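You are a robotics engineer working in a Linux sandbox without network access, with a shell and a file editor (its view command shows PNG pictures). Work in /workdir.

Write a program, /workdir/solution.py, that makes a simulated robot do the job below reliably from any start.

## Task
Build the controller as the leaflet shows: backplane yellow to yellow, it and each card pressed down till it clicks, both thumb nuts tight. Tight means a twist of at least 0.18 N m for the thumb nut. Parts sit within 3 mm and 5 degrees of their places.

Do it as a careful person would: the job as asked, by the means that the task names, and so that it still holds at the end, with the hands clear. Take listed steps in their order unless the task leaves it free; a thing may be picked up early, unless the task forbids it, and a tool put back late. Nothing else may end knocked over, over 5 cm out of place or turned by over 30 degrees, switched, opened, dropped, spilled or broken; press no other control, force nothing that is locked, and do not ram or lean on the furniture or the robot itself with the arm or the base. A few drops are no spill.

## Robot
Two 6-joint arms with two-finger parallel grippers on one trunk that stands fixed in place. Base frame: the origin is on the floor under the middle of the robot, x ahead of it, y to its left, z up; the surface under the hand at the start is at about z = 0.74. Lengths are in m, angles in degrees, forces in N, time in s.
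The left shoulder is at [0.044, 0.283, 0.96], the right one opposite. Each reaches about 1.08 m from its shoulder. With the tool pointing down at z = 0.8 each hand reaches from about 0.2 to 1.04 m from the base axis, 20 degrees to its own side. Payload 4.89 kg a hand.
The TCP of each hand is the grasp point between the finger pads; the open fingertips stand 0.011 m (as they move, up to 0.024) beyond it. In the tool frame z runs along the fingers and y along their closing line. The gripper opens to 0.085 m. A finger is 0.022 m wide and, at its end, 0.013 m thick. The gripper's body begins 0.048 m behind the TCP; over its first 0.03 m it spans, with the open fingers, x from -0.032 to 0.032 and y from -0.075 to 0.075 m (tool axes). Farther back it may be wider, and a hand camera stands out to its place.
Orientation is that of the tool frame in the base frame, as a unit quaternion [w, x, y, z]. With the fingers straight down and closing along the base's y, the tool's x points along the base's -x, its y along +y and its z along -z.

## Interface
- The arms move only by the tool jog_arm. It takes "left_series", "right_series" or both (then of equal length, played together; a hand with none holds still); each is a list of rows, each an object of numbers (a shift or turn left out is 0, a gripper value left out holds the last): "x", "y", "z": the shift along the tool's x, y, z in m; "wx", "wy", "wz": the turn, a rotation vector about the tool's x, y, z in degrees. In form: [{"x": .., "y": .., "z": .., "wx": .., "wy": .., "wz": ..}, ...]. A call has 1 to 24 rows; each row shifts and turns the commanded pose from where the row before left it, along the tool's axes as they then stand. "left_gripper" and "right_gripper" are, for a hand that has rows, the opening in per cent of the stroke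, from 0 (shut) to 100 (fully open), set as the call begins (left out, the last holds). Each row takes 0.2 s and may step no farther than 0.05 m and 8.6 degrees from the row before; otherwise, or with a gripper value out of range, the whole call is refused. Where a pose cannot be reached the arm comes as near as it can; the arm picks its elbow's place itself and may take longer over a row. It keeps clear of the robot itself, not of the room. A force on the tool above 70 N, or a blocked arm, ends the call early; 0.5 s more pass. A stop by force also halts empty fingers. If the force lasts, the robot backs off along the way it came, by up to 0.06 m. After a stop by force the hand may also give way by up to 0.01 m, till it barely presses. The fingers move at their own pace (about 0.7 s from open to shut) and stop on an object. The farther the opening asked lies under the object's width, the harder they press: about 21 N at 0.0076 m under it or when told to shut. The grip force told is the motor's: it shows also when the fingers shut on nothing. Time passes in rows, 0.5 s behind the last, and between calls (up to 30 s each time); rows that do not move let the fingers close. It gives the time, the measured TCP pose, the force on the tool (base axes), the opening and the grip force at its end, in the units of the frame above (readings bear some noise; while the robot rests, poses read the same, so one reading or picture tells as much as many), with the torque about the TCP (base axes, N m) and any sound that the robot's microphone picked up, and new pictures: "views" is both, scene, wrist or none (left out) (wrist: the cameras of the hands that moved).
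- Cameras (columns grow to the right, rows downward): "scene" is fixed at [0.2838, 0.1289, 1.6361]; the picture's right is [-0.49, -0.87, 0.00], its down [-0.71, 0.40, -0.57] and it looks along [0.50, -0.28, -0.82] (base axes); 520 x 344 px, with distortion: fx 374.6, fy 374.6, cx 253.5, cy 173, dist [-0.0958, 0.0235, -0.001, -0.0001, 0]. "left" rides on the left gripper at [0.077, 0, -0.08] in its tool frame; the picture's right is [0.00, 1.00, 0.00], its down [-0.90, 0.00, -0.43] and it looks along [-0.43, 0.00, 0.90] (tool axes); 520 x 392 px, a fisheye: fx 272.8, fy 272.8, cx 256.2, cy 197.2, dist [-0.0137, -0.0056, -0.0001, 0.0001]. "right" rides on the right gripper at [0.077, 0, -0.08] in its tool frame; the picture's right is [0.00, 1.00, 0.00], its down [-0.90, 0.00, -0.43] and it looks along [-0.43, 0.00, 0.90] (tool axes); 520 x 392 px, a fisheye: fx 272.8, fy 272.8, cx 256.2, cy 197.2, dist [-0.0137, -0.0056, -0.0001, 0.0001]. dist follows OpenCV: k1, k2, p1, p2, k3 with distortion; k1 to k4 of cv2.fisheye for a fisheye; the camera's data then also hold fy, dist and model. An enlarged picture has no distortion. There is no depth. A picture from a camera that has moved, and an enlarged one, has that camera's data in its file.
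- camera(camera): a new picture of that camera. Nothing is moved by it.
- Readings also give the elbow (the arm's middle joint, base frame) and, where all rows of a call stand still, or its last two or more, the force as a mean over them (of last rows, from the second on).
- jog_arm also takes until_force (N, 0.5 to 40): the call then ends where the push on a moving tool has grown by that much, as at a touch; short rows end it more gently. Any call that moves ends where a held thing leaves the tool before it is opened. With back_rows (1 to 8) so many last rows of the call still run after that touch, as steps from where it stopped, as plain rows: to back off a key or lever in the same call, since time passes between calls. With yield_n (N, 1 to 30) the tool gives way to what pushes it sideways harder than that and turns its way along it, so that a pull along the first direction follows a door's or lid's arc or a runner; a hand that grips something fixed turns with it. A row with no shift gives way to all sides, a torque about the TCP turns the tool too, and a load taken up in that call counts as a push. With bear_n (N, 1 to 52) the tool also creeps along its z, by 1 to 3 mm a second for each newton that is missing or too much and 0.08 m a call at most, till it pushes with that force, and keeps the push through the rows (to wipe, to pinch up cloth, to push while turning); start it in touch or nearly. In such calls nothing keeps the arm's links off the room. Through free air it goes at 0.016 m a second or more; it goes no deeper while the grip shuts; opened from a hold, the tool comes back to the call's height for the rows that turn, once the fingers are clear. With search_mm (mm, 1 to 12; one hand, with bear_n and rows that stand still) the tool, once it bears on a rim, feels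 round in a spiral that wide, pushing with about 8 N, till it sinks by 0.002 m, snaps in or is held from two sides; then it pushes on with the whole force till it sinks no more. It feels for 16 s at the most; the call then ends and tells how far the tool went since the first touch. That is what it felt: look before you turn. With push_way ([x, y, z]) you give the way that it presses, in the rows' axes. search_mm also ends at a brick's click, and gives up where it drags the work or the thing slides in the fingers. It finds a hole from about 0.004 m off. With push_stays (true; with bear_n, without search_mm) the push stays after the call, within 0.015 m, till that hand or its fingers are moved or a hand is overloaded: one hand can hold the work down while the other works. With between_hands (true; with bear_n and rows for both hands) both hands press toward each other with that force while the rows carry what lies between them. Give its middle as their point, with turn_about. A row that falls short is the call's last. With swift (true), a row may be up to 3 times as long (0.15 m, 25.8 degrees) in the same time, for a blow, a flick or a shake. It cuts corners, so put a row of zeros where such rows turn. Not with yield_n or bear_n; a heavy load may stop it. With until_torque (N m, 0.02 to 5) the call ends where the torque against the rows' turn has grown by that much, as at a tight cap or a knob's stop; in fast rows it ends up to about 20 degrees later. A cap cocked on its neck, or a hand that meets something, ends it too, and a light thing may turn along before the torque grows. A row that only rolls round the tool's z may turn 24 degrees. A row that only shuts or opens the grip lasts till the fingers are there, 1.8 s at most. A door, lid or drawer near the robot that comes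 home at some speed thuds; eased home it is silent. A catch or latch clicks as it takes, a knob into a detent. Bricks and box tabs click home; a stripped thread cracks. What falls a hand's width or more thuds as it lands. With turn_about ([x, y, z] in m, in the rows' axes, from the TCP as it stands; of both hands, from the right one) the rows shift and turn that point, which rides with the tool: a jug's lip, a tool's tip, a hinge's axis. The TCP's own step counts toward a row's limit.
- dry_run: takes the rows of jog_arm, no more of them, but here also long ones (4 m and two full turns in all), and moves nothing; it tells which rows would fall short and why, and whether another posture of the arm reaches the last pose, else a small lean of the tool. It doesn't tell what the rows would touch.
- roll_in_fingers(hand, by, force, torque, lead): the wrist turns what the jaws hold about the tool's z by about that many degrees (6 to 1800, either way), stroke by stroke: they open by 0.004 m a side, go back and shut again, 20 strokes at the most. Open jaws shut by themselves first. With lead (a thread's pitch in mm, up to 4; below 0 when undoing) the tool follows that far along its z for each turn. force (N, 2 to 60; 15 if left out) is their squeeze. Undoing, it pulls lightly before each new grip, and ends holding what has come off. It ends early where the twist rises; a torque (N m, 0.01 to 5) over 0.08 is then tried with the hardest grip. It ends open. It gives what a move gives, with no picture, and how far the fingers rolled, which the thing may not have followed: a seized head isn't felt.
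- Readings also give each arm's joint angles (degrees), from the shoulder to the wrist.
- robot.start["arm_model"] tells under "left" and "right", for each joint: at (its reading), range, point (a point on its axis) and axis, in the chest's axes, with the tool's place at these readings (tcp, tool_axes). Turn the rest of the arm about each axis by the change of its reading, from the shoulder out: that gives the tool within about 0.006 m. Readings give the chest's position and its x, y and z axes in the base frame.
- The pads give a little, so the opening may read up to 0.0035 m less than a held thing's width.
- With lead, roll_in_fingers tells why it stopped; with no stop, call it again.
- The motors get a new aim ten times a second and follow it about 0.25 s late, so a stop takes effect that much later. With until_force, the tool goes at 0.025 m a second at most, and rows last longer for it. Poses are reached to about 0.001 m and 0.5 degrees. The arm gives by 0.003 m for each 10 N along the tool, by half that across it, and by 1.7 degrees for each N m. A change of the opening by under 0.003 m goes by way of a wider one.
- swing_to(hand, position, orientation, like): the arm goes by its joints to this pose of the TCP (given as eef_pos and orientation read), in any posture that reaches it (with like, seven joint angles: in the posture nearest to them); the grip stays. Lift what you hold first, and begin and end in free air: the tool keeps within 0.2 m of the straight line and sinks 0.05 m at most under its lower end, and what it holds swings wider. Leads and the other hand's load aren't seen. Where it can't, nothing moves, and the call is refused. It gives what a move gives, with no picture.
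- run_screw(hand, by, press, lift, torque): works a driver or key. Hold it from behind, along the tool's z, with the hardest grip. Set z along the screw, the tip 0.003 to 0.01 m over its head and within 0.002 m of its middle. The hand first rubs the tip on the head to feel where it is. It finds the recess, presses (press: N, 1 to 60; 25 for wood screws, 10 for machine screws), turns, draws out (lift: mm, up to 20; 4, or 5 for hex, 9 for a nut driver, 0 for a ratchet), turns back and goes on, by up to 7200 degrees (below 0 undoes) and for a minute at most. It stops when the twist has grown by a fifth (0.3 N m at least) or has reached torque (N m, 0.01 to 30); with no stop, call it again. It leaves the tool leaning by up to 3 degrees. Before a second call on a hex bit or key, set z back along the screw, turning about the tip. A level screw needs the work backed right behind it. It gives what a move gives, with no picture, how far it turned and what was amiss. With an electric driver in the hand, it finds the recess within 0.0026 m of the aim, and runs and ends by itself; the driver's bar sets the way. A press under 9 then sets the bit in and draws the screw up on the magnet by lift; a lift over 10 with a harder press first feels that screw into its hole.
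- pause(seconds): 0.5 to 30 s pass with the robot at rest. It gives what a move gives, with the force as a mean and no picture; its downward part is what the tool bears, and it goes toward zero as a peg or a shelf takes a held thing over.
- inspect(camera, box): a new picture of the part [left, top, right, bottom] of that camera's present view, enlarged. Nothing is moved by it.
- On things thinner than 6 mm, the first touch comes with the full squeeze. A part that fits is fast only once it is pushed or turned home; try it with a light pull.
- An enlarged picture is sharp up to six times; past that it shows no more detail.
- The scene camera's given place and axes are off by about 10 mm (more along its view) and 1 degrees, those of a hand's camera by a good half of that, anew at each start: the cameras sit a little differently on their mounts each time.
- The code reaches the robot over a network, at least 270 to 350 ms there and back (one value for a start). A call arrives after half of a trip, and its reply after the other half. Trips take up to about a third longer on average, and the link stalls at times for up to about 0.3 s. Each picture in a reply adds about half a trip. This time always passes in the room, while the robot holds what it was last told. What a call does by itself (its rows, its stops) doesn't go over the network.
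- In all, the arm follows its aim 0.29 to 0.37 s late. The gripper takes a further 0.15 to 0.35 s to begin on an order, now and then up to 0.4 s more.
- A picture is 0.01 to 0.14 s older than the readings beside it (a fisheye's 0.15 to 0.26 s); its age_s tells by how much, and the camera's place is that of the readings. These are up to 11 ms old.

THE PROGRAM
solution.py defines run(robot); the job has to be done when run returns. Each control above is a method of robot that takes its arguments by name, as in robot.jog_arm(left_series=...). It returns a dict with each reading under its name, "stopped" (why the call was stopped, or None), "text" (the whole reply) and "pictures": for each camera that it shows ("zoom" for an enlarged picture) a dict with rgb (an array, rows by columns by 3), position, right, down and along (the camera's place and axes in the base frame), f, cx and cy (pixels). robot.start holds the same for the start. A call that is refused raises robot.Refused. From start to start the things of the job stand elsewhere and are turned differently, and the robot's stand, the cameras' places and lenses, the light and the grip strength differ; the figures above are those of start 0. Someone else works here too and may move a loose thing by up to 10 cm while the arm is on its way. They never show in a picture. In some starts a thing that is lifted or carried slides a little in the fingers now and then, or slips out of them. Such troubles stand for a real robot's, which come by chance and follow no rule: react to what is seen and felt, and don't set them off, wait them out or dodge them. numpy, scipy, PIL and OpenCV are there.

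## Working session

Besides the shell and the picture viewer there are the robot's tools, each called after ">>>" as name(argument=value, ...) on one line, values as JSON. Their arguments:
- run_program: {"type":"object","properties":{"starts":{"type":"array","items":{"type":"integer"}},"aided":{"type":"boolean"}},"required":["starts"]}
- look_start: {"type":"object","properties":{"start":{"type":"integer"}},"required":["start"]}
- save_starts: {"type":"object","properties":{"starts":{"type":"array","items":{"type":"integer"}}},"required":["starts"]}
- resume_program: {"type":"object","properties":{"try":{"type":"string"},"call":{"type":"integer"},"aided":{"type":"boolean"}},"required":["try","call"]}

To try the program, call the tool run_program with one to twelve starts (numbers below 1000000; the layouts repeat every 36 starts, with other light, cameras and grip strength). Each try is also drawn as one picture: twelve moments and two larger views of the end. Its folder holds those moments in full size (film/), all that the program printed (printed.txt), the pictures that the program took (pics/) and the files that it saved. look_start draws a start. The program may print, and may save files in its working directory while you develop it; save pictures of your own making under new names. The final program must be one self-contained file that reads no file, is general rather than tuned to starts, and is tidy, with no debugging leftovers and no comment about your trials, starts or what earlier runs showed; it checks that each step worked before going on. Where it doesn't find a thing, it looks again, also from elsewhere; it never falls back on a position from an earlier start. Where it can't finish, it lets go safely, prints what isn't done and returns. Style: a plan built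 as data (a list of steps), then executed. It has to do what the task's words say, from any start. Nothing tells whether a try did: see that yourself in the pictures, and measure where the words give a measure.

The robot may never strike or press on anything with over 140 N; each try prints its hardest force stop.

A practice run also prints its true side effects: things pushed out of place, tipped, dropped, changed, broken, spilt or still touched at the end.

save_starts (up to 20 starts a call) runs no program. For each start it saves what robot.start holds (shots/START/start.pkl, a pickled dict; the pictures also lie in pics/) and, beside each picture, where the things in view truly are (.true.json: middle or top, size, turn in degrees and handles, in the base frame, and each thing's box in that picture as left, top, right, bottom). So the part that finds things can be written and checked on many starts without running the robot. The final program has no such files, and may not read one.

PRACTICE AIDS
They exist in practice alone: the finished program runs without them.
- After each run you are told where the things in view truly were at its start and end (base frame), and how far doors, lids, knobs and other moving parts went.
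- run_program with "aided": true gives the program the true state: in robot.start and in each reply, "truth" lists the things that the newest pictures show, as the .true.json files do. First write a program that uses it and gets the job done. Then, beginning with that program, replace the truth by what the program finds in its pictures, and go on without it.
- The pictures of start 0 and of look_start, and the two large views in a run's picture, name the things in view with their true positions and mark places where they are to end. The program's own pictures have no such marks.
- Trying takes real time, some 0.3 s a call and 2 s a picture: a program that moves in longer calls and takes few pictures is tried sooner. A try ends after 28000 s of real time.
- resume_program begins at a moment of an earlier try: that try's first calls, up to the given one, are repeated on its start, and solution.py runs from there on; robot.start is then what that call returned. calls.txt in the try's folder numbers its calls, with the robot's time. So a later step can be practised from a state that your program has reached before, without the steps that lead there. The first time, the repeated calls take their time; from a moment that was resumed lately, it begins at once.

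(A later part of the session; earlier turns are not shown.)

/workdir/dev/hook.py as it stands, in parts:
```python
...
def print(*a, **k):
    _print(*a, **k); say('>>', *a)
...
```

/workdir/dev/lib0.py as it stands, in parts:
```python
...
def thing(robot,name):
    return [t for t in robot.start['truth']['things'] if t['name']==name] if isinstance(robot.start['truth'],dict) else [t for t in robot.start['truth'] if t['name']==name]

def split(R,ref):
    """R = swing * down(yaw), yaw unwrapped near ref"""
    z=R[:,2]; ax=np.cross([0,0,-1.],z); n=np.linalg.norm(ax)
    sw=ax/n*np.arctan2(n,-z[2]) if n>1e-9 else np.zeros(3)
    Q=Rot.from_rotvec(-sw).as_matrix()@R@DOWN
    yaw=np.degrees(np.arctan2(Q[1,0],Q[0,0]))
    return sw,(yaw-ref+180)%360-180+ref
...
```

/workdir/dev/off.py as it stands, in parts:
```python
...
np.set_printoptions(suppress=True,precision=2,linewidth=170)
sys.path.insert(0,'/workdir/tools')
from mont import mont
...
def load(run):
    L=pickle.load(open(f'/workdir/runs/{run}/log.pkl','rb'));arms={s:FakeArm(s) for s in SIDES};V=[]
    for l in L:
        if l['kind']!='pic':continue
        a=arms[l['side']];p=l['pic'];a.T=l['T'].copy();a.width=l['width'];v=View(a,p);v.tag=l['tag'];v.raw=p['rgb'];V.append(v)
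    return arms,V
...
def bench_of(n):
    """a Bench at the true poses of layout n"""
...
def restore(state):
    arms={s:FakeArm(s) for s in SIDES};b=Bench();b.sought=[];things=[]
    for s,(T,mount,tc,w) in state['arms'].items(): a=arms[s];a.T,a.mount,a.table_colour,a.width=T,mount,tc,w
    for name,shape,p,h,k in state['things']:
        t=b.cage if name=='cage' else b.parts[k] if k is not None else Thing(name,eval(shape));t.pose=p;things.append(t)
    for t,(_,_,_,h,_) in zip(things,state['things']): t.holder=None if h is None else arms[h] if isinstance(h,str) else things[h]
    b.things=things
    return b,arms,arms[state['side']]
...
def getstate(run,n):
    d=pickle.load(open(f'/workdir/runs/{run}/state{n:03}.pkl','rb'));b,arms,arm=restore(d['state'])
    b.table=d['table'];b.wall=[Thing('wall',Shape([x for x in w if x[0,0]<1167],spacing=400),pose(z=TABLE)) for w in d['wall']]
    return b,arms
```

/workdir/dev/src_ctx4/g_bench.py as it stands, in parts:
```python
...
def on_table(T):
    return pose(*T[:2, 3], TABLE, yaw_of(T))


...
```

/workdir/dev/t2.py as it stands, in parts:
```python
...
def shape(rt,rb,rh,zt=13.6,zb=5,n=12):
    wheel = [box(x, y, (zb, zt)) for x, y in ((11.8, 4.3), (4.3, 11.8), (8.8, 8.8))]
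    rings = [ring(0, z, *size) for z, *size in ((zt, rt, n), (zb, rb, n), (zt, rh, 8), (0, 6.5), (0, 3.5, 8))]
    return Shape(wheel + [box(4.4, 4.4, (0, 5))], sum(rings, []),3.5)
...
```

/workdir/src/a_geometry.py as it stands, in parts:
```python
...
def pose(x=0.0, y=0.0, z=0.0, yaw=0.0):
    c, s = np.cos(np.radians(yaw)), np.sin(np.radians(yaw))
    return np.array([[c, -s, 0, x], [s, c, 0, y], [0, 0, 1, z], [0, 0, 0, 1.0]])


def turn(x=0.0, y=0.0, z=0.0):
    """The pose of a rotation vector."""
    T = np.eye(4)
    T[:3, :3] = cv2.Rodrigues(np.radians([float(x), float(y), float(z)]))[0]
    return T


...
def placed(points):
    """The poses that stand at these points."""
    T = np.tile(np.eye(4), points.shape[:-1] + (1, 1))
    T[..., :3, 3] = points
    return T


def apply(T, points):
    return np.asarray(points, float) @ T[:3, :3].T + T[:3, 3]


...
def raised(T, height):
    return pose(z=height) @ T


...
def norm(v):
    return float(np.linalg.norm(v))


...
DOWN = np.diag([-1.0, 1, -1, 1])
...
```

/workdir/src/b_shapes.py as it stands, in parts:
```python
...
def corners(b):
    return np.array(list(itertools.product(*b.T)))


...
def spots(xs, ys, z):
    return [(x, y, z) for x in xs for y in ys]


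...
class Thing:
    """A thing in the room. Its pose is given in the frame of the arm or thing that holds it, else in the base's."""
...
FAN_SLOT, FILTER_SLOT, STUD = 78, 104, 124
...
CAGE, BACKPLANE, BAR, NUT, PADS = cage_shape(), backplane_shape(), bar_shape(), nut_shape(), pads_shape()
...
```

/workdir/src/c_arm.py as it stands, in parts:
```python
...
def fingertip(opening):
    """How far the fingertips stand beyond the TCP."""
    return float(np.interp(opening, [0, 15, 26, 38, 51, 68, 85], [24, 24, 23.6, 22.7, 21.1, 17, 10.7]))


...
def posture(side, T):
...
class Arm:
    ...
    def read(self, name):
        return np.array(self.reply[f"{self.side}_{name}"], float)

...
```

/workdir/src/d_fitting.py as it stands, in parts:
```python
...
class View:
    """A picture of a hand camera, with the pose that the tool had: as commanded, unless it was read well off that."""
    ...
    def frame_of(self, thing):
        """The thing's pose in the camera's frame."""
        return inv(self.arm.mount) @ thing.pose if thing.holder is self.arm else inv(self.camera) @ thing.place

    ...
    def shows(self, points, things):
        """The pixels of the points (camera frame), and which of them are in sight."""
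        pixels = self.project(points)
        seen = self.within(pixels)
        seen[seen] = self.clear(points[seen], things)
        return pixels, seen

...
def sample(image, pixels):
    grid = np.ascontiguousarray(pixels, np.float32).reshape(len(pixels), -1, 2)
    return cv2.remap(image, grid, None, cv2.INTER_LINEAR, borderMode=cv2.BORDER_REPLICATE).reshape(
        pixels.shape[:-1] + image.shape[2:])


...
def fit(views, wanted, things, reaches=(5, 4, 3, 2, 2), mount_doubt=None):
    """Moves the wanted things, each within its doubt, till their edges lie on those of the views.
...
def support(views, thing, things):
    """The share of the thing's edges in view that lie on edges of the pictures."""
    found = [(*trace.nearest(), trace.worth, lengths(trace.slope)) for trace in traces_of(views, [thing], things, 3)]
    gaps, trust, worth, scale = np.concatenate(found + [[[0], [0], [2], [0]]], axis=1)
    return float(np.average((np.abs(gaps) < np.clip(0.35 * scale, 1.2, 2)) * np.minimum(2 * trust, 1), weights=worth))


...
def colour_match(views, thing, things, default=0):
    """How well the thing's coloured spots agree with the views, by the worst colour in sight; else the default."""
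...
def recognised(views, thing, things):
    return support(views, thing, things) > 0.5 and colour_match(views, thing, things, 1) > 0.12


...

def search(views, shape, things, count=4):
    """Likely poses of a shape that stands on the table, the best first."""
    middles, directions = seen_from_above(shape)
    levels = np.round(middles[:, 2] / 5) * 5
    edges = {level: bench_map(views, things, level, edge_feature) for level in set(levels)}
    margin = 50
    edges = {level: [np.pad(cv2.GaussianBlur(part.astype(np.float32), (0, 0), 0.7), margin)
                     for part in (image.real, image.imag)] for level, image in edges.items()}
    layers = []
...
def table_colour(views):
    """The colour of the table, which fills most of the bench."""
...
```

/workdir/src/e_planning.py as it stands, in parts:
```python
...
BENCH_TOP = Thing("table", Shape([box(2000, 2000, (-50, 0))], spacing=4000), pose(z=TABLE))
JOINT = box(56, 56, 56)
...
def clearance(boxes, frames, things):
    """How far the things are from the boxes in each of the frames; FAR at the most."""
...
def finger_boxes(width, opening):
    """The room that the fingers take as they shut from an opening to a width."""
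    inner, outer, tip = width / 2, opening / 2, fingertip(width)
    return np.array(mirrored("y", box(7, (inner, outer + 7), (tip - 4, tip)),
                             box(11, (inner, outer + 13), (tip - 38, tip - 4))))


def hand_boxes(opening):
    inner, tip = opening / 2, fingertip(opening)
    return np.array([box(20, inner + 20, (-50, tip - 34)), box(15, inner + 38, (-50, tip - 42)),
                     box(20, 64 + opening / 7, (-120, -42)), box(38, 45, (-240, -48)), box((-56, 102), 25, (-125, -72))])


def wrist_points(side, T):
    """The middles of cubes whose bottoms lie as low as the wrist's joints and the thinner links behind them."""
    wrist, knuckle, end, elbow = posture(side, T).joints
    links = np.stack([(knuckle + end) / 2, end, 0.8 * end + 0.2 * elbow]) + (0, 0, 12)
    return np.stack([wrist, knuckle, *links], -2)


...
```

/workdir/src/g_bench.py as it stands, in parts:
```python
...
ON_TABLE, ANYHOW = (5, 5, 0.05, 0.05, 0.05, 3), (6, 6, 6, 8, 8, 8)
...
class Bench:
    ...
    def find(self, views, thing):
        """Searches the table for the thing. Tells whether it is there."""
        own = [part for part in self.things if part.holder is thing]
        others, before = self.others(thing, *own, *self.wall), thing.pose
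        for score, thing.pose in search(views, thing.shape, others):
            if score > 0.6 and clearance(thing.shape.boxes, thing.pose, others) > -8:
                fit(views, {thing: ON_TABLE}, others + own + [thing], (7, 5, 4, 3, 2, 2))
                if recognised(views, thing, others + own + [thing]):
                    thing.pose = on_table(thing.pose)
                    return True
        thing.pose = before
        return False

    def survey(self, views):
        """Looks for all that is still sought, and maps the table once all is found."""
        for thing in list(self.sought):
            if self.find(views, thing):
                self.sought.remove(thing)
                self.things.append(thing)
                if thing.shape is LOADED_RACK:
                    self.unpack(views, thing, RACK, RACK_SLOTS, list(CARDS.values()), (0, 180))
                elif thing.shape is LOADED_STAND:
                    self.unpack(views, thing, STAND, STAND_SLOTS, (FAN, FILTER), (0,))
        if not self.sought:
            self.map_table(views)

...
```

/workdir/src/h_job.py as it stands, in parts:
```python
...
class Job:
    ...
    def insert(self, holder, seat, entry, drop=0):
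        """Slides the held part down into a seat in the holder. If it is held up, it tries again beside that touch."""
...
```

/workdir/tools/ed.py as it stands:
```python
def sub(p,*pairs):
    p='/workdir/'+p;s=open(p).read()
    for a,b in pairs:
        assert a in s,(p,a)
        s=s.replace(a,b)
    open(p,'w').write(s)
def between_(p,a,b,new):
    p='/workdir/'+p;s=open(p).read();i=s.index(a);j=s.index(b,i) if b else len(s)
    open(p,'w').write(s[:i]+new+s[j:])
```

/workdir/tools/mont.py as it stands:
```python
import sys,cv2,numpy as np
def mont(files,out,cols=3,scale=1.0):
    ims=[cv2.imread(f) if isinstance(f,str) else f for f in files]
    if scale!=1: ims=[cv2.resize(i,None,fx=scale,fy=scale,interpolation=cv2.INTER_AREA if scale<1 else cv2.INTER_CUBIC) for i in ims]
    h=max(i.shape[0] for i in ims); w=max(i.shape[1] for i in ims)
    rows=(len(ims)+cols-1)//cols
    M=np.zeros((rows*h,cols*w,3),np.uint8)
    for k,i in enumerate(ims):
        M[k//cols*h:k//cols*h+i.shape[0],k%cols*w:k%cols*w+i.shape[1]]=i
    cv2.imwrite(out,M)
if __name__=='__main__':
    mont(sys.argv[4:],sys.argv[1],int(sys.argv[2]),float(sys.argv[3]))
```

View /workdir/v/out.png

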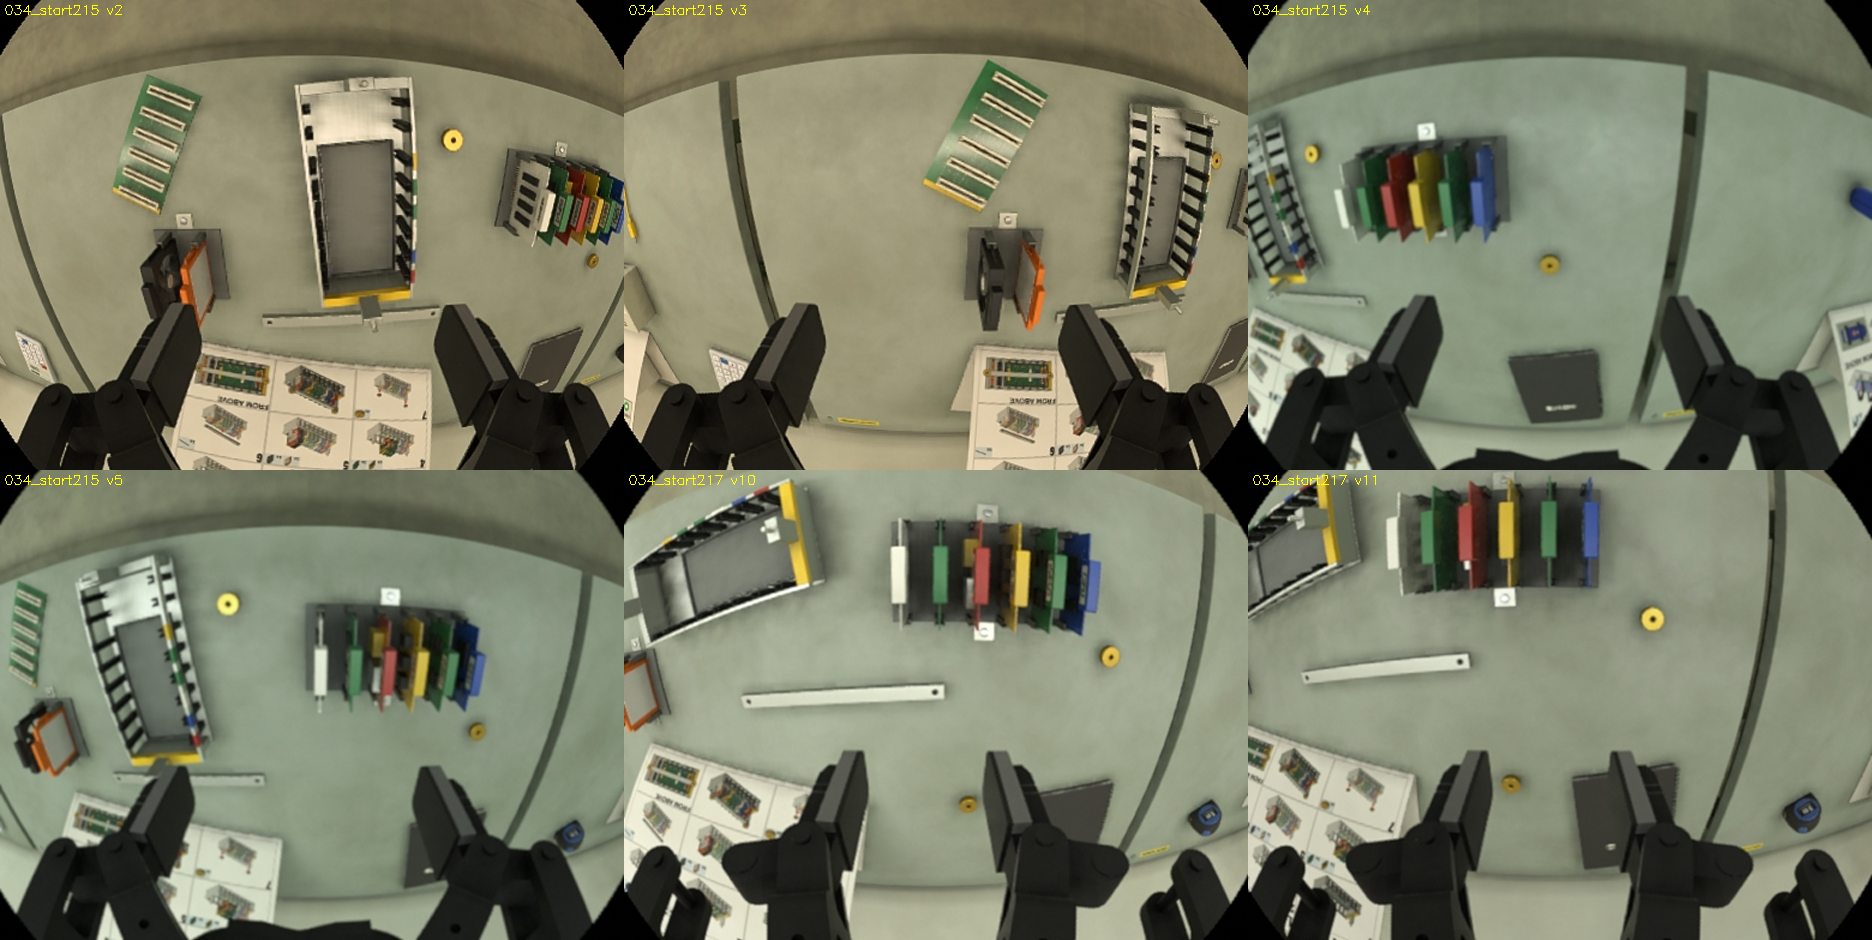

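```bash
cd /workdir && sed -n '1,92p;212,310p' src/d_fitting.py
```

```text
# ---------------------------------------------------------------- fitting shapes to pictures

VIEW_DOUBT = (0.5, 0.5, 0.5, 0.1, 0.1, 0.1)
HUES = {"red": (0, 14), "orange": (22, 9), "yellow": (46, 13), "green": (143, 25), "blue": (230, 20)}


class View:
    """A picture of a hand camera, with the pose that the tool had: as commanded, unless it was read well off that."""

    def __init__(self, arm, picture):
        read = pose(*np.multiply(picture["position"], 1000))
        read[:3, :3] = np.transpose([picture["right"], picture["down"], picture["along"]])
        error = offset(arm.T, read @ inv(MOUNT))
        share = norm(error[:3]) ** 2 / (norm(error[:3]) ** 2 + 1.6 ** 2)
        self.arm, self.opening = arm, arm.width
        self.tool = nudged(arm.T, error * np.repeat([share, 0.8], 3))
        self.f, self.centre = picture["f"], np.array([picture["cx"], picture["cy"]])
        self.lens = picture.get("dist") if picture.get("model") == "fisheye" else None
        self.rgb = cv2.GaussianBlur(picture["rgb"].astype(np.float32), (0, 0), 0.7)
        self.tones = 16 * np.sqrt(self.rgb + 4)

    @property
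    def camera(self):
        return self.tool @ self.arm.mount

    def frame_of(self, thing):
        """The thing's pose in the camera's frame."""
        return inv(self.arm.mount) @ thing.pose if thing.holder is self.arm else inv(self.camera) @ thing.place

    def project(self, points):
        flat = points[..., :2] / np.maximum(points[..., 2:], 1e-3)
        if self.lens is not None:
            radius = np.maximum(np.linalg.norm(flat, axis=-1, keepdims=True), 1e-9)
            angle = np.arctan(radius)
            flat = flat / radius * angle * np.polyval(np.r_[self.lens[::-1], 1], angle ** 2)
        return flat * self.f + self.centre

    def within(self, pixels, margin=3):
        inside = ((pixels > margin) & (pixels < np.array(self.rgb.shape[1::-1]) - 1 - margin)).all(-1)
        return inside if self.lens is None else inside & (np.linalg.norm(pixels - self.centre, axis=-1) < 270)

    def clear(self, points, things):
        """Which of the points (camera frame) neither the things nor the hand hide."""
        seen = ~hidden(apply(self.arm.mount, points), self.arm.mount[:3, 3], hand_in_view(self.opening))
        for thing in things:
            back = inv(self.frame_of(thing))
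            local = apply(back, points)
            behind = seen & hidden(local, back[:3, 3], thing.shape.bounds[None])
            if behind.any():
                seen[behind] = ~hidden(local[behind], back[:3, 3], thing.shape.boxes)
        return seen

    def shows(self, points, things):
        """The pixels of the points (camera frame), and which of them are in sight."""
        pixels = self.project(points)
        seen = self.within(pixels)
        seen[seen] = self.clear(points[seen], things)
        return pixels, seen

    def likeness(self, colour):
        """How much each pixel has that colour, from 0 to 1, judged against the table's."""
        hue, tint, light = cv2.split(cv2.cvtColor(self.rgb / self.arm.table_colour, cv2.COLOR_RGB2HSV))
        if colour in HUES:
            middle, width = HUES[colour]
            return np.exp(-(wrap(hue - middle) / width) ** 2) * ramp(tint, 0.08, 0.3)
        grey = ramp(tint, 0.3, 0.15)
        if colour == "dark":
            return grey * ramp(light, 0.75, 0.55)
        if colour == "white":
            return grey * ramp(light, 0.85, 1.15)
        spread = np.abs(light - cv2.blur(light, (3, 3))) if colour == "even" else cv2.blur(
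            np.abs(light - cv2.blur(light, (5, 5))), (3, 3))
        even = ramp(spread, 0.04, 0.01) * ramp(light, 0.5, 0.7)
        return even * (grey if colour == "even" else ramp(tint, 0.1, 0.05))


def ramp(value, zero, one):
    return np.clip((value - zero) / (one - zero), 0, 1)


def disc(size):
    return cv2.getStructuringElement(cv2.MORPH_ELLIPSE, (round(size) | 1,) * 2)


def sample(image, pixels):
    grid = np.ascontiguousarray(pixels, np.float32).reshape(len(pixels), -1, 2)
    return cv2.remap(image, grid, None, cv2.INTER_LINEAR, borderMode=cv2.BORDER_REPLICATE).reshape(
        pixels.shape[:-1] + image.shape[2:])




def support(views, thing, things):
    """The share of the thing's edges in view that lie on edges of the pictures."""
    found = [(*trace.nearest(), trace.worth, lengths(trace.slope)) for trace in traces_of(views, [thing], things, 3)]
    gaps, trust, worth, scale = np.concatenate(found + [[[0], [0], [2], [0]]], axis=1)
    return float(np.average((np.abs(gaps) < np.clip(0.35 * scale, 1.2, 2)) * np.minimum(2 * trust, 1), weights=worth))


def best_fit(view, thing, things, rivals, doubt, handicap):
    """Fits the thing from its pose and from the rival ones, and keeps what the view supports best."""
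    trials = []
    for thing.pose in [thing.pose] + rivals:
        fit([view], {thing: doubt}, things, (7, 5, 4, 3, 2, 2))
        trials.append((support([view], thing, things) - handicap * bool(trials), thing.pose))
    thing.pose = max(trials, key=lambda trial: trial[0])[1]


def match(view, thing, things, spans, doubt):
    """Moves the thing to the pose within the spans that the view supports best."""
    best_fit(view, thing, things, sweep(view, thing, things, spans, 4), doubt, 0.02)


def match_held(view, part, things):
    """Finds how a part lies in the fingers. Where the view tells little of that, only a few slides are tried."""
    eye = inv(view.frame_of(part))[:3, 3] - part.shape.middle
    if part.shape is NUT or part.step.drop and abs(eye[0]) < norm(eye) / 2:
        slides = pose(*view.tool[2, :3] * (-6, 0, -6)), pose(x=3), pose(x=-3)
        best_fit(view, part, things, [slide @ part.pose for slide in slides], (2, 0.3, 0.7, 0.2, 1, 0.2), 0.06)
    else:
        match(view, part, things, (5, 0, 7, 0, 6, 0), (2, 0.3, 2, 0.25, 1.5, 0.25))


def colour_match(views, thing, things, default=0):
    """How well the thing's coloured spots agree with the views, by the worst colour in sight; else the default."""
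    matches = []
    for colour, points in thing.shape.colours.items():
        values = []
        for view in views:
            pixels, seen = view.shows(apply(view.frame_of(thing), points), things)
            values += list(sample(view.likeness(colour), pixels[:, None])[seen, 0])
        if values:
            matches.append(np.mean(values))
    return float(min(matches, default=default))


def recognised(views, thing, things):
    return support(views, thing, things) > 0.5 and colour_match(views, thing, things, 1) > 0.12


def calibrate(view):
    """Finds where the camera sits on its hand from a view of the open fingers. Tells how well that went."""
    arm = view.arm
    pads = Thing("pads", PADS, np.eye(4), arm)
    trials = []
    for depth in range(-20, 21, 4):
        arm.mount = MOUNT @ pose(z=depth)
        arm.mount = inv(sweep(view, pads, [], (10, 10, 0, 0, 0, 0))[0]) @ arm.mount
        fit([view], {pads: np.zeros(6)}, [], (8, 6, 4, 3, 2, 2), mount_doubt=(3, 3, 3, 0.7, 0.7, 0.7))
        trials.append((support([view], pads, []), arm.mount))
    share, arm.mount = max(trials, key=lambda trial: trial[0])
    return share


# ---------------------------------------------------------------- searching the table

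CELL = 3.0
BENCH = np.stack(np.meshgrid(np.arange(480, 1170, CELL), np.arange(-840, 480, CELL), indexing="ij"), -1)


def bench_map(views, things, height, feature):
    """A feature of the views, laid on the level plane at that height and averaged. It is 0 where none sees."""
    points = np.dstack([BENCH, np.full(BENCH.shape[:2], TABLE + height)])
    total = weights = 0
    for view in views:
        local = apply(inv(view.camera), points)
        coarse = local[1::3, 1::3]
        seen = view.shows(coarse.reshape(-1, 3), things)[1].reshape(coarse.shape[:2])
        weight = cv2.resize(seen.astype(np.float32), BENCH.shape[1::-1]) ** 2 / (local ** 2).sum(2) ** 2
        total, weights = total + weight * feature(view, view.project(local)), weights + weight
    return total / np.maximum(weights, 1e-20)


def edge_feature(view, pixels):
    """Edges as complex numbers: their plainness, turned by twice their direction."""
    tones = sample(view.tones, pixels)
    square = ((cv2.Sobel(tones, -1, 0, 1) + 1j * cv2.Sobel(tones, -1, 1, 0)) ** 2).mean(2)
    return -square / (np.abs(square) + 40 ** 2)


def seen_from_above(shape):
    """The middles and directions of a shape's level edges that show from above, grouped by height."""
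    pieces = shape.pieces[np.abs(shape.pieces[:, 0, 2] - shape.pieces[:, 1, 2]) < 0.1]
    pieces = pieces[~hidden(pieces.mean(1) + [0, 0, 0.3], np.array([0, 0, 1e6]), shape.boxes * [1.001, 1.001, 1])]
    pieces = pieces[::max(1, len(pieces) // 120)]
    middles, runs = pieces.mean(1), pieces[:, 1] - pieces[:, 0]
    return middles, np.exp(2j * np.arctan2(runs[:, 1], runs[:, 0]))
```

```bash
cd /workdir && cat > dev/surv.py <<'EOF'
"""surv.py i n: caches first-survey views of all runs; prints bar candidates"""
exec(open('/workdir/dev/off.py').read())
import re,os
def survey_views(r):
    L=open(f'/workdir/runs/{r}/log.txt').read();m=re.search(r'v(\d+)\]   find cage',L)
    if not m: return None
    n=int(m.group(1));ds=[pickle.load(open(f'/workdir/runs/{r}/view{k:03}.pkl','rb')) for k in range(n-3,n+1)]
    _,arms,_=restore(ds[-1]['state']);V=[]
    for d in ds:
        a=arms[d['state']['side']];a.T=d['state']['arms'][a.side][0];a.width=d['state']['arms'][a.side][3];v=View(a,d['pic']);v.raw=d['pic']['rgb'];V.append(v)
    for a in arms.values(): a.table_colour=table_colour([v for v in V if v.arm is a])
    return V
RUNS=sorted({f.split('/')[-2].split('start')[1]:f.split('/')[-2] for f in sorted(glob.glob('/workdir/runs/0[2-9][0-9]_*/log.txt')) if f.split('/')[-2][:3]>='028' and os.path.exists(f[:-7]+'view005.pkl')}.values())
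def holes(views,thing,things):
    out=[]
    for x in (-STUD,STUD):
        vals=[]
        for v in views:
            px,seen=v.shows(apply(v.frame_of(thing),[(x+a,b,9.7) for a in(-1.5,0,1.5) for b in (-1.5,0,1.5)]+[(x*0.92,0,9.7),(x*0.88,0,9.7)]),things)
            if seen.all():
                l=sample(v.rgb,px[:,None]).sum((1,2));vals.append(1-l[:9].min()/l[9:].mean())
        out.append(max(vals,default=np.nan))
    return np.array(out)
if __name__=='__main__':
  for r in RUNS[int(sys.argv[1])::int(sys.argv[2])]:
    V=survey_views(r)
    if not V: continue
    n=int(r.split('start')[1]);W=bench_of(n);true=next(p for p in W.parts if p.shape is BAR).pose
    others=[t for t in W.things if t.shape not in (BAR,NUT)];bar=Thing('bar',BAR);s=r[2:]
    for score,bar.pose in search(V,BAR,others):
        if score>0.5 and clearance(BAR.boxes,bar.pose,others)>-8:
            fit(V,{bar:ON_TABLE},others+[bar],(7,5,4,3,2,2));th=others+[bar];ok=norm((bar.pose-true)[:2,3])<10
            if ok or support(V,bar,th)>.4: s+=f" | {'TRUE' if ok else 'f'} {score:.2f} s{support(V,bar,th):.2f} c{colour_match(V,bar,th,1):.2f} h{holes(V,bar,th)}"
    print(s,flush=True)
EOF
export OMP_NUM_THREADS=1; (timeout 570 python3 dev/surv.py 0 2 > /tmp/s0.txt 2>&1 & timeout 570 python3 dev/surv.py 1 2 > /tmp/s1.txt 2>&1; wait); sort /tmp/s0.txt /tmp/s1.txt | cut -c1-190
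```

```text
0_start146 | TRUE 1.23 s0.99 c1.00 h[0.74 0.74] | f 1.11 s0.92 c0.95 h[0.36 0.  ] | f 1.10 s0.91 c0.96 h[0.39 0.02] | f 1.03 s0.78 c0.97 h[0.01 0.01]
0_start154 | TRUE 0.86 s0.94 c0.92 h[0.23 0.54] | f 0.80 s0.84 c0.91 h[-0.02  0.01] | f 0.78 s0.77 c0.91 h[ 0.02 -0.  ] | f 0.74 s0.62 c0.52 h[0.15 0.01]
0_start157 | TRUE 1.05 s0.98 c0.96 h[0.47 0.46] | f 0.94 s0.88 c0.95 h[0.16 0.01] | f 0.93 s0.87 c0.96 h[0.06 0.01] | f 0.89 s0.70 c0.95 h[0.02 0.01]
0_start158 | TRUE 0.85 s0.82 c0.84 h[0.47 0.4 ] | f 0.84 s0.88 c0.60 h[0.03 0.11] | f 0.83 s0.88 c0.54 h[0.05 0.03] | f 0.83 s0.84 c0.63 h[-0.    0.02]
0_start162 | TRUE 1.02 s0.83 c0.98 h[0.56 0.6 ] | f 0.92 s0.73 c0.95 h[0.01 0.19] | f 0.90 s0.73 c0.93 h[0.02 0.34] | f 0.87 s0.66 c0.94 h[-0.    0.01]
0_start164 | TRUE 0.90 s0.98 c0.88 h[0.49 0.58] | f 0.84 s0.89 c0.87 h[0.01 0.29] | f 0.82 s0.90 c0.90 h[ 0.02 -0.01] | f 0.79 s0.76 c0.87 h[0.02 0.01]
0_start169 | TRUE 0.93 s0.81 c0.97 h[0.59 0.59] | f 0.85 s0.63 c0.92 h[0.02 0.  ] | f 0.85 s0.73 c0.90 h[-0.01  0.03] | f 0.80 s0.66 c0.90 h[0.01 0.02]
0_start174 | TRUE 0.82 s0.81 c0.61 h[0.27 0.32] | f 0.81 s0.73 c0.38 h[ 0.05 -0.07] | f 0.78 s0.72 c0.38 h[0.01 0.07] | f 0.76 s0.72 c0.37 h[0.06 0.02]
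0_start175 | TRUE 0.96 s0.97 c0.99 h[0.45 0.47] | f 0.87 s0.87 c0.95 h[0.02 0.1 ] | f 0.86 s0.83 c0.94 h[ 0.   -0.02] | f 0.82 s0.71 c0.94 h[0.01 0.  ]
0_start176 | TRUE 0.93 s0.87 c0.93 h[0.58 0.61] | f 0.84 s0.77 c0.87 h[0.08 0.  ] | f 0.84 s0.78 c0.91 h[0.03 0.3 ] | f 0.79 s0.63 c0.87 h[0.01 0.01]
0_start178 | TRUE 0.86 s0.93 c0.82 h[0.43 0.46] | f 0.81 s0.64 c0.14 h[0.06 0.02] | f 0.80 s0.82 c0.76 h[0.21 0.02] | f 0.80 s0.64 c0.14 h[0.05 0.05]
0_start179 | TRUE 0.83 s0.96 c0.83 h[0.42 0.46] | f 0.80 s0.52 c0.33 h[0.   0.06] | f 0.79 s0.50 c0.37 h[0.05 0.16] | f 0.78 s0.50 c0.33 h[0.04 0.09]
1_start0 | TRUE 1.05 s0.98 c1.00 h[0.72 0.56] | f 0.95 s0.93 c0.94 h[0.05 0.17] | f 0.94 s0.85 c0.90 h[0.02 0.01] | f 0.90 s0.78 c0.91 h[0.01 0.02]
1_start1 | TRUE 0.98 s0.96 c1.00 h[0.57 0.57] | f 0.90 s0.89 c0.96 h[0.29 0.02] | f 0.89 s0.87 c0.94 h[0.01 0.28] | f 0.85 s0.71 c0.94 h[0.01 0.02]
1_start13 | TRUE 0.97 s0.87 c0.94 h[0.42 0.55] | f 0.89 s0.81 c0.92 h[0.01 0.16] | f 0.89 s0.72 c0.89 h[0.02 0.01] | f 0.84 s0.67 c0.91 h[0.01 0.01]
1_start3 | TRUE 1.18 s0.92 c1.00 h[0.78 0.67] | f 1.08 s0.86 c0.95 h[0.03 0.28] | f 1.05 s0.78 c0.90 h[0.01 0.01] | f 1.00 s0.73 c0.93 h[0.04 0.02]
1_start5 | TRUE 1.04 s0.88 c0.98 h[0.63 0.54] | f 0.94 s0.84 c0.96 h[0.09 0.24] | f 0.93 s0.79 c0.91 h[0.37 0.02] | f 0.89 s0.68 c0.95 h[0.01 0.02]
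1_start7 | TRUE 0.97 s0.96 c0.99 h[0.52 0.6 ] | f 0.88 s0.84 c0.97 h[0.07 0.01] | f 0.87 s0.80 c0.91 h[ 0.   -0.03] | f 0.84 s0.74 c0.96 h[0.   0.01]
2_start180 | TRUE 1.06 s0.93 c0.98 h[0.75 0.46] | f 0.95 s0.83 c0.92 h[0.04 0.47] | f 0.95 s0.79 c0.92 h[0.02 0.02] | f 0.89 s0.75 c0.91 h[0.01 0.05]
2_start181 | TRUE 0.98 s0.87 c0.99 h[0.54 0.49] | f 0.89 s0.80 c0.94 h[0.01 0.26] | f 0.89 s0.75 c0.90 h[0. 0.] | f 0.85 s0.67 c0.94 h[0.01 0.01]
2_start182 | TRUE 1.20 s0.99 c1.00 h[0.83 0.87] | f 1.08 s0.93 c0.95 h[0.01 0.26] | f 1.08 s0.92 c0.94 h[0.02 0.29] | f 1.03 s0.77 c0.94 h[0.01 0.01]
2_start183 | TRUE 1.18 s0.96 c0.90 h[0.86 0.77] | f 1.04 s0.86 c0.84 h[0.01 0.58] | f 1.03 s0.82 c0.82 h[0.03 0.06] | f 0.97 s0.74 c0.84 h[0.03 0.01]
2_start184 | TRUE 1.09 s0.98 c0.97 h[0.72 0.59] | f 0.97 s0.92 c0.96 h[0.09 0.02] | f 0.96 s0.92 c0.94 h[0.33 0.01] | f 0.92 s0.81 c0.94 h[0.06 0.02]
2_start185 | TRUE 1.06 s0.98 c1.00 h[0.79 0.72] | f 0.94 s0.88 c0.94 h[0.02 0.24] | f 0.94 s0.84 c0.92 h[0.27 0.01] | f 0.90 s0.80 c0.93 h[0.01 0.16]
2_start186 | TRUE 0.99 s0.88 c0.94 h[0.7  0.54] | f 0.90 s0.78 c0.89 h[0.03 0.55] | f 0.90 s0.86 c0.92 h[0.02 0.01] | f 0.85 s0.68 c0.88 h[0.02 0.02]
2_start187 | TRUE 0.98 s0.93 c0.99 h[0.42 0.59] | f 0.89 s0.89 c0.95 h[0.   0.03] | f 0.88 s0.77 c0.90 h[-0.04  0.02] | f 0.85 s0.74 c0.95 h[0.01 0.01]
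2_start188 | TRUE 1.23 s0.98 c0.98 h[0.84 0.74] | f 1.08 s0.83 c0.91 h[0.01 0.01] | f 1.08 s0.92 c0.95 h[0.02 0.31] | f 1.00 s0.72 c0.93 h[0.07 0.02]
2_start189 | TRUE 0.96 s0.84 c0.97 h[0.59 0.61] | f 0.88 s0.71 c0.94 h[-0.    0.01] | f 0.85 s0.72 c0.89 h[0.   0.01] | f 0.82 s0.64 c0.95 h[0.02 0.01]
2_start190 | TRUE 0.90 s0.79 c0.95 h[0.38 0.34] | f 0.83 s0.69 c0.91 h[-0.05  0.01] | f 0.82 s0.64 c0.92 h[ 0.02 -0.01] | f 0.78 s0.64 c0.93 h[0.02 0.01]
2_start191 | TRUE 1.03 s0.91 c0.99 h[0.42 0.63] | f 0.97 s0.84 c0.95 h[0.06 0.01] | f 0.94 s0.75 c0.89 h[-0.01  0.03] | f 0.90 s0.79 c0.95 h[ 0.03 -0.  ]
3_start192 | TRUE 0.95 s0.95 c0.90 h[0.57 0.45] | f 0.87 s0.90 c0.93 h[0.05 0.01] | f 0.86 s0.83 c0.88 h[0.02 0.01] | f 0.82 s0.78 c0.93 h[0.02 0.02]
3_start193 | TRUE 0.98 s0.97 c0.92 h[0.49 0.5 ] | f 0.90 s0.84 c0.90 h[0.01 0.06] | f 0.88 s0.81 c0.89 h[0.01 0.01] | f 0.85 s0.72 c0.90 h[0.01 0.01]
3_start194 | TRUE 0.84 s0.87 c0.97 h[0.33 0.32] | f 0.81 s0.64 c0.41 h[ 0.06 -0.04] | f 0.80 s0.65 c0.42 h[0.05 0.06] | f 0.79 s0.74 c0.25 h[0.08 0.05]
3_start195 | TRUE 0.94 s0.97 c0.88 h[0.47 0.6 ] | f 0.84 s0.82 c0.90 h[0.04 0.04] | f 0.82 s0.92 c0.89 h[0.52 0.01] | f 0.80 s0.69 c0.91 h[0.03 0.02]
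3_start196 | TRUE 1.07 s0.87 c1.00 h[0.55 0.73] | f 0.98 s0.78 c0.93 h[0.37 0.04] | f 0.94 s0.80 c0.95 h[0.5  0.02] | f 0.91 s0.67 c0.93 h[0.05 0.01]
3_start197 | TRUE 1.00 s0.98 c1.00 h[0.64 0.57] | f 0.90 s0.85 c0.92 h[0.02 0.23] | f 0.89 s0.91 c0.95 h[0.24 0.02] | f 0.85 s0.76 c0.93 h[0.01 0.02]
3_start198 | TRUE 0.95 s0.83 c0.71 h[0.45 0.35] | f 0.87 s0.56 c0.78 h[0.22 0.3 ] | f 0.86 s0.71 c0.70 h[0.   0.11] | f 0.84 s0.79 c0.56 h[0.04 0.02]
3_start200 | TRUE 0.88 s0.94 c0.93 h[0.47 0.42] | f 0.82 s0.90 c0.94 h[-0.1   0.02] | f 0.80 s0.80 c0.92 h[ 0.01 -0.  ] | f 0.77 s0.78 c0.92 h[0.   0.02]
3_start201 | TRUE 0.97 s0.95 c0.85 h[0.55 0.63] | f 0.88 s0.81 c0.81 h[0.03 0.3 ] | f 0.84 s0.86 c0.81 h[0.02 0.04] | f 0.84 s0.71 c0.86 h[0.01 0.02]
3_start202 | TRUE 1.09 s0.94 c0.78 h[0.81 0.52] | f 1.01 s0.78 c0.83 h[0.15 0.  ] | f 0.98 s0.78 c0.78 h[-0.08  0.03] | f 0.96 s0.74 c0.90 h[0.02 0.3 ]
3_start204 | TRUE 1.08 s0.99 c1.00 h[0.68 0.65] | f 0.96 s0.88 c0.94 h[0.15 0.01] | f 0.95 s0.82 c0.92 h[0.   0.08] | f 0.89 s0.73 c0.92 h[0.01 0.01]
3_start205 | TRUE 0.95 s0.97 c0.98 h[0.44 0.63] | f 0.87 s0.82 c0.92 h[ 0.02 -0.02] | f 0.86 s0.85 c0.96 h[0.04 0.01] | f 0.82 s0.72 c0.95 h[0.01 0.02]
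4_start206 | TRUE 0.92 s0.96 c0.92 h[0.59 0.45] | f 0.85 s0.86 c0.91 h[0.01 0.09] | f 0.83 s0.81 c0.91 h[0.02 0.01] | f 0.81 s0.75 c0.25 h[ 0.07 -0.01]
4_start207 | TRUE 1.02 s0.85 c0.99 h[0.71 0.55] | f 0.93 s0.76 c0.94 h[0.02 0.38] | f 0.92 s0.79 c0.97 h[0.31 0.03] | f 0.89 s0.68 c0.92 h[0.01 0.03]
4_start208 | TRUE 1.27 s0.99 c1.00 h[0.78 0.8 ] | f 1.12 s0.88 c0.86 h[0.01 0.08] | f 1.10 s0.88 c0.95 h[0.14 0.02] | f 1.02 s0.82 c0.93 h[0.01  nan]
4_start209 | TRUE 1.02 s0.81 c0.97 h[0.6  0.73] | f 0.95 s0.71 c0.94 h[0.03 0.43] | f 0.92 s0.70 c0.91 h[0.02 0.02] | f 0.89 s0.59 c0.88 h[0.   0.02]
4_start210 | TRUE 0.85 s0.78 c0.88 h[0.35 0.5 ] | f 0.78 s0.67 c0.90 h[0.03 0.01] | f 0.78 s0.64 c0.87 h[-0.02  0.01] | f 0.76 s0.73 c0.06 h[ 0.07 -0.07]
4_start211 | TRUE 0.92 s0.94 c0.98 h[0.4  0.46] | f 0.86 s0.86 c0.94 h[0.26 0.05] | f 0.85 s0.85 c0.93 h[0.01 0.13] | f 0.82 s0.76 c0.95 h[0.02 0.01]
4_start212 | TRUE 0.94 s0.90 c0.98 h[0.46 0.49] | f 0.85 s0.80 c0.96 h[0.02 0.01] | f 0.85 s0.77 c0.34 h[-0.    0.27] | f 0.85 s0.80 c0.93 h[0.39 0.01]
4_start213 | TRUE 0.97 s0.98 c0.94 h[0.55 0.49] | f 0.88 s0.91 c0.94 h[0.02 0.22] | f 0.87 s0.84 c0.89 h[0.09 0.02] | f 0.84 s0.75 c0.95 h[0.02 0.01]
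4_start214 | TRUE 0.87 s0.89 c0.92 h[0.48 0.49] | f 0.80 s0.72 c0.92 h[0.05 0.  ] | f 0.80 s0.77 c0.88 h[ 0.01 -0.01] | f 0.78 s0.61 c0.94 h[0.01 0.01]
4_start215 | f 0.81 s0.76 c0.56 h[0.02 0.05] | TRUE 0.80 s0.85 c0.83 h[0.45 0.52] | f 0.79 s0.73 c0.55 h[0.   0.03] | f 0.78 s0.72 c0.55 h[0.02 0.07]
4_start216 | TRUE 1.04 s0.71 c0.99 h[0.59 0.55] | f 0.95 s0.62 c0.94 h[0.01 0.02] | f 0.94 s0.63 c0.94 h[0.03 0.18] | f 0.88 s0.56 c0.94 h[0.02 0.02]
4_start217 | TRUE 1.01 s0.98 c0.99 h[0.53 0.52] | f 0.91 s0.88 c0.94 h[0.01 0.26] | f 0.90 s0.86 c0.93 h[0.18 0.01] | f 0.86 s0.74 c0.94 h[0.01 0.01]
8_start12 | TRUE 0.93 s0.79 c0.94 h[0.54 0.67] | f 0.86 s0.70 c0.92 h[0.36 0.  ] | f 0.85 s0.63 c0.88 h[0.02 0.  ] | f 0.81 s0.63 c0.91 h[0.01 0.  ]
9_start15 | TRUE 0.98 s0.96 c0.88 h[0.64 0.62] | f 0.87 s0.85 c0.88 h[0.04 0.27] | f 0.84 s0.90 c0.88 h[0.36 0.01] | f 0.83 s0.72 c0.91 h[0.05 0.02]
9_start17 | TRUE 1.01 s0.98 c0.98 h[0.57 0.57] | f 0.90 s0.83 c0.93 h[ 0.01 -0.01] | f 0.89 s0.81 c0.93 h[0.02 0.01] | f 0.85 s0.72 c0.92 h[0.01 0.01]
9_start19 | TRUE 0.87 s0.89 c0.79 h[0.43 0.42] | f 0.80 s0.74 c0.79 h[0.02 0.02] | f 0.78 s0.77 c0.81 h[0.01 0.03] | f 0.76 s0.66 c0.81 h[-0.    0.02]
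9_start22 | TRUE 1.06 s0.88 c0.83 h[0.73 0.45] | f 0.99 s0.74 c0.88 h[0.15 0.01] | f 0.97 s0.72 c0.82 h[0.09 0.03] | f 0.95 s0.58 c0.65 h[ 0.04 -0.01]
9_start24 | TRUE 1.06 s0.99 c1.00 h[0.7  0.59] | f 0.95 s0.88 c0.92 h[0.23 0.01] | f 0.95 s0.83 c0.92 h[ 0.03 -0.  ] | f 0.88 s0.74 c0.93 h[0.04 0.01]
9_start25 | TRUE 0.93 s0.93 c0.96 h[0.49 0.54] | f 0.84 s0.88 c0.90 h[0.01 0.  ] | f 0.84 s0.82 c0.93 h[-0.01  0.02] | f 0.79 s0.72 c0.93 h[0.01 0.01]
9_start26 | TRUE 0.94 s0.95 c0.91 h[0.53 0.56] | f 0.85 s0.83 c0.92 h[0.01 0.17] | f 0.84 s0.82 c0.90 h[0.23 0.02] | f 0.81 s0.73 c0.92 h[-0.01  0.01]
9_start27 | TRUE 1.03 s0.80 c1.00 h[0.63 0.41] | f 0.94 s0.72 c0.96 h[0.02 0.28] | f 0.93 s0.66 c0.93 h[-0.  0.] | f 0.90 s0.59 c0.97 h[0.02 0.01]
9_start29 | TRUE 1.04 s0.98 c1.00 h[0.76 0.44] | f 0.95 s0.85 c0.94 h[0.02 0.47] | f 0.94 s0.87 c0.91 h[0.   0.01] | f 0.89 s0.72 c0.89 h[ 0.01 -0.  ]
9_start31 | TRUE 0.95 s0.83 c0.98 h[0.61 0.48] | f 0.86 s0.74 c0.93 h[0.01 0.14] | f 0.85 s0.71 c0.94 h[0.02 0.38] | f 0.81 s0.63 c0.94 h[ 0.01 -0.  ]
9_start32 | TRUE 0.97 s0.97 c0.98 h[0.55 0.56] | f 0.88 s0.84 c0.95 h[0.   0.05] | f 0.87 s0.82 c0.92 h[ 0.01 -0.02] | f 0.83 s0.73 c0.95 h[0.   0.01]
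9_start33 | TRUE 0.95 s0.96 c0.94 h[0.57 0.43] | f 0.89 s0.85 c0.95 h[0.03 0.15] | f 0.86 s0.85 c0.91 h[0.11 0.02] | f 0.84 s0.75 c0.95 h[0.02 0.02]
```

```bash
cd /workdir && cat > /tmp/e5.py <<'EOF'
import sys; sys.path.insert(0,'/workdir/tools')
from ed import *
sub('src/d_fitting.py',
('''def calibrate(view):''','''def pierced(views, bar, things):
    """Whether the bar's holes, if they are in sight, are darker than the metal beside them."""
    contrasts = {}
    for view, x in itertools.product(views, (-STUD, STUD)):
        points = spots((0.88 * x, 0.92 * x), [0], 9.7) + spots((x - 1.5, x, x + 1.5), (-1.5, 0, 1.5), 9.7)
        pixels, seen = view.shows(apply(view.frame_of(bar), points), things)
        light = sample(view.rgb, pixels[:, None]).sum((1, 2))
        if seen.all():
            contrasts[x] = max(contrasts.get(x, 0), 1 - light[2:].min() / light[:2].mean())
    return sum(contrasts.values()) >= 0.17 * len(contrasts)


def calibrate(view):'''),
('def search(views, shape, things, count=4):','def search(views, shape, things, count):'))
between_('src/g_bench.py','        others, before = self.others(thing, *own','    def survey(','''        others, before = self.others(thing, *own, *self.wall), thing.pose
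        things = others + own + [thing]
        for score, thing.pose in search(views, thing.shape, others, 40 if thing.shape is BAR else 4):
            if score > 0.6 and clearance(thing.shape.boxes, thing.pose, others) > -8:
                fit(views, {thing: ON_TABLE}, things, (7, 5, 4, 3, 2, 2))
                if recognised(views, thing, things) and (thing.shape is not BAR or pierced(views, thing, things)):
                    thing.pose = on_table(thing.pose)
                    return True
        thing.pose = before
        return False

''')
EOF
python3 /tmp/e5.py; sed -n 141,149p runs/034_start207/log.txt | cut -c1-170; cat > /tmp/t1.py <<'EOF'
exec(open('/workdir/dev/off.py').read())
b,arms=getstate('034_start217',41);nut=max((p for p in b.parts if p.shape is NUT),key=lambda p:p.pose[0,3]);nut.pose=pose(1105,145,740)
print([w.shape.boxes[:,0,0].min() for w in b.wall])
for tipback in (9,3):
  for lean in (40,45,50,55,60,65,70):
    best=None
    for yaw in range(0,360,5):
        R=pose(yaw=yaw)@DOWN@turn(y=lean)
        T=R@pose(z=tipback-fingertip(26.6));T=raised(T,-min(apply(T,corners(bx))[:,2].min() for bx in finger_boxes(26.6,42)));T=pose(1105,145,741.5)@T
        P=posture('left',T)
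        if abs(P.roll)<172 and(best is None or P.spare>best[0]): best=P.spare,yaw,P.roll,clearance(hand_boxes(42),T,[BENCH_TOP]),clearance(JOINT[None],placed(wrist_points('left',T)),[BENCH_TOP]).min(),clearance(finger_boxes(26.6,42),T,b.others(nut)),posture('left',raised(T,25)).spare
    print(tipback,lean,np.array(best,float))
EOF
OMP_NUM_THREADS=1 python3 /tmp/t1.py; python3 - <<'EOF'
import pickle,numpy as np
s=pickle.load(open('/workdir/shots/0/start.pkl','rb'));m=s['arm_model']['left']
for j in m['joints'] if 'joints' in m else m: print(j)
EOF
```

```text
[295 657s v39]   ease False Ft [ 1.8  0.5 -9. ] M [0.3 9.  1. ] w 0.0
[295 657s v39]   down at 0.3
[296 659s v39]   pressed fan cassette latched 7
[296 659s v39] == install retaining bar right lean 0 w 18 from [ 884. -122.  740.] yaw 83 tilt 0 to [ 746. -254.  842.] yaw 88 tilt 0 (0s)
[299 664s v40]   fit retaining bar  [-1.4 -4.8 -0.   0.   0.   0.8] sup 0.95 col 0.91 err [ 0.2 -2.5 -0.2] yaw 0.0 tilt 0
[303 674s v41]   fit retaining bar  [ 1.7  1.  -0.  -0.   0.   0. ] sup 0.97 col 0.97 err [-0.6 -0.6 -0.2] yaw 0.0 tilt 0
[305 680s v41]   touch 8.6 short F [ 1.  -0.4  0.2]
[306 681s v41]   touch 8.6 short F [-0.2  0.7  0.5]
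[307 682s v41]   touch 8.6 short F [ 0.2 -1.   1.5]
[np.float64(1016.0)]
9 40 [-15.27 160.   168.71  20.22  30.    30.   -13.43]
9 45 [ -6.68 160.   169.36  17.3   30.    30.    -4.16]
9 50 [ -0.72 160.   170.14  14.76  30.    30.     2.49]
9 55 [  2.42 160.   171.04  12.11  23.62  30.     6.35]
9 60 [  0.96 155.   168.68   8.31   0.89  30.     5.58]
9 65 [ -1.95 155.   170.27  -0.59 -23.32  30.     3.41]
9 70 [-11.77 150.   169.44  -9.47 -47.08  28.29  -5.76]
3 40 [-11.4  160.   168.66  20.22  30.    30.    -9.55]
3 45 [ -2.43 160.   169.31  17.3   30.    30.     0.1 ]
3 50 [  3.86 160.   170.09  14.76  30.    30.     7.1 ]
3 55 [  7.3  160.   170.99  12.11  23.63  30.    11.26]
3 60 [  6.02 155.   168.61   8.31   0.91  29.55  10.67]
3 65 [  3.31 155.   170.21  -0.59 -23.3   29.32   8.7 ]
3 70 [ -2.37 155.   171.96  -9.47 -47.75  29.2    3.73]Traceback (most recent call last):
  File "<stdin>", line 2, in <module>
KeyError: 'arm_model'
```

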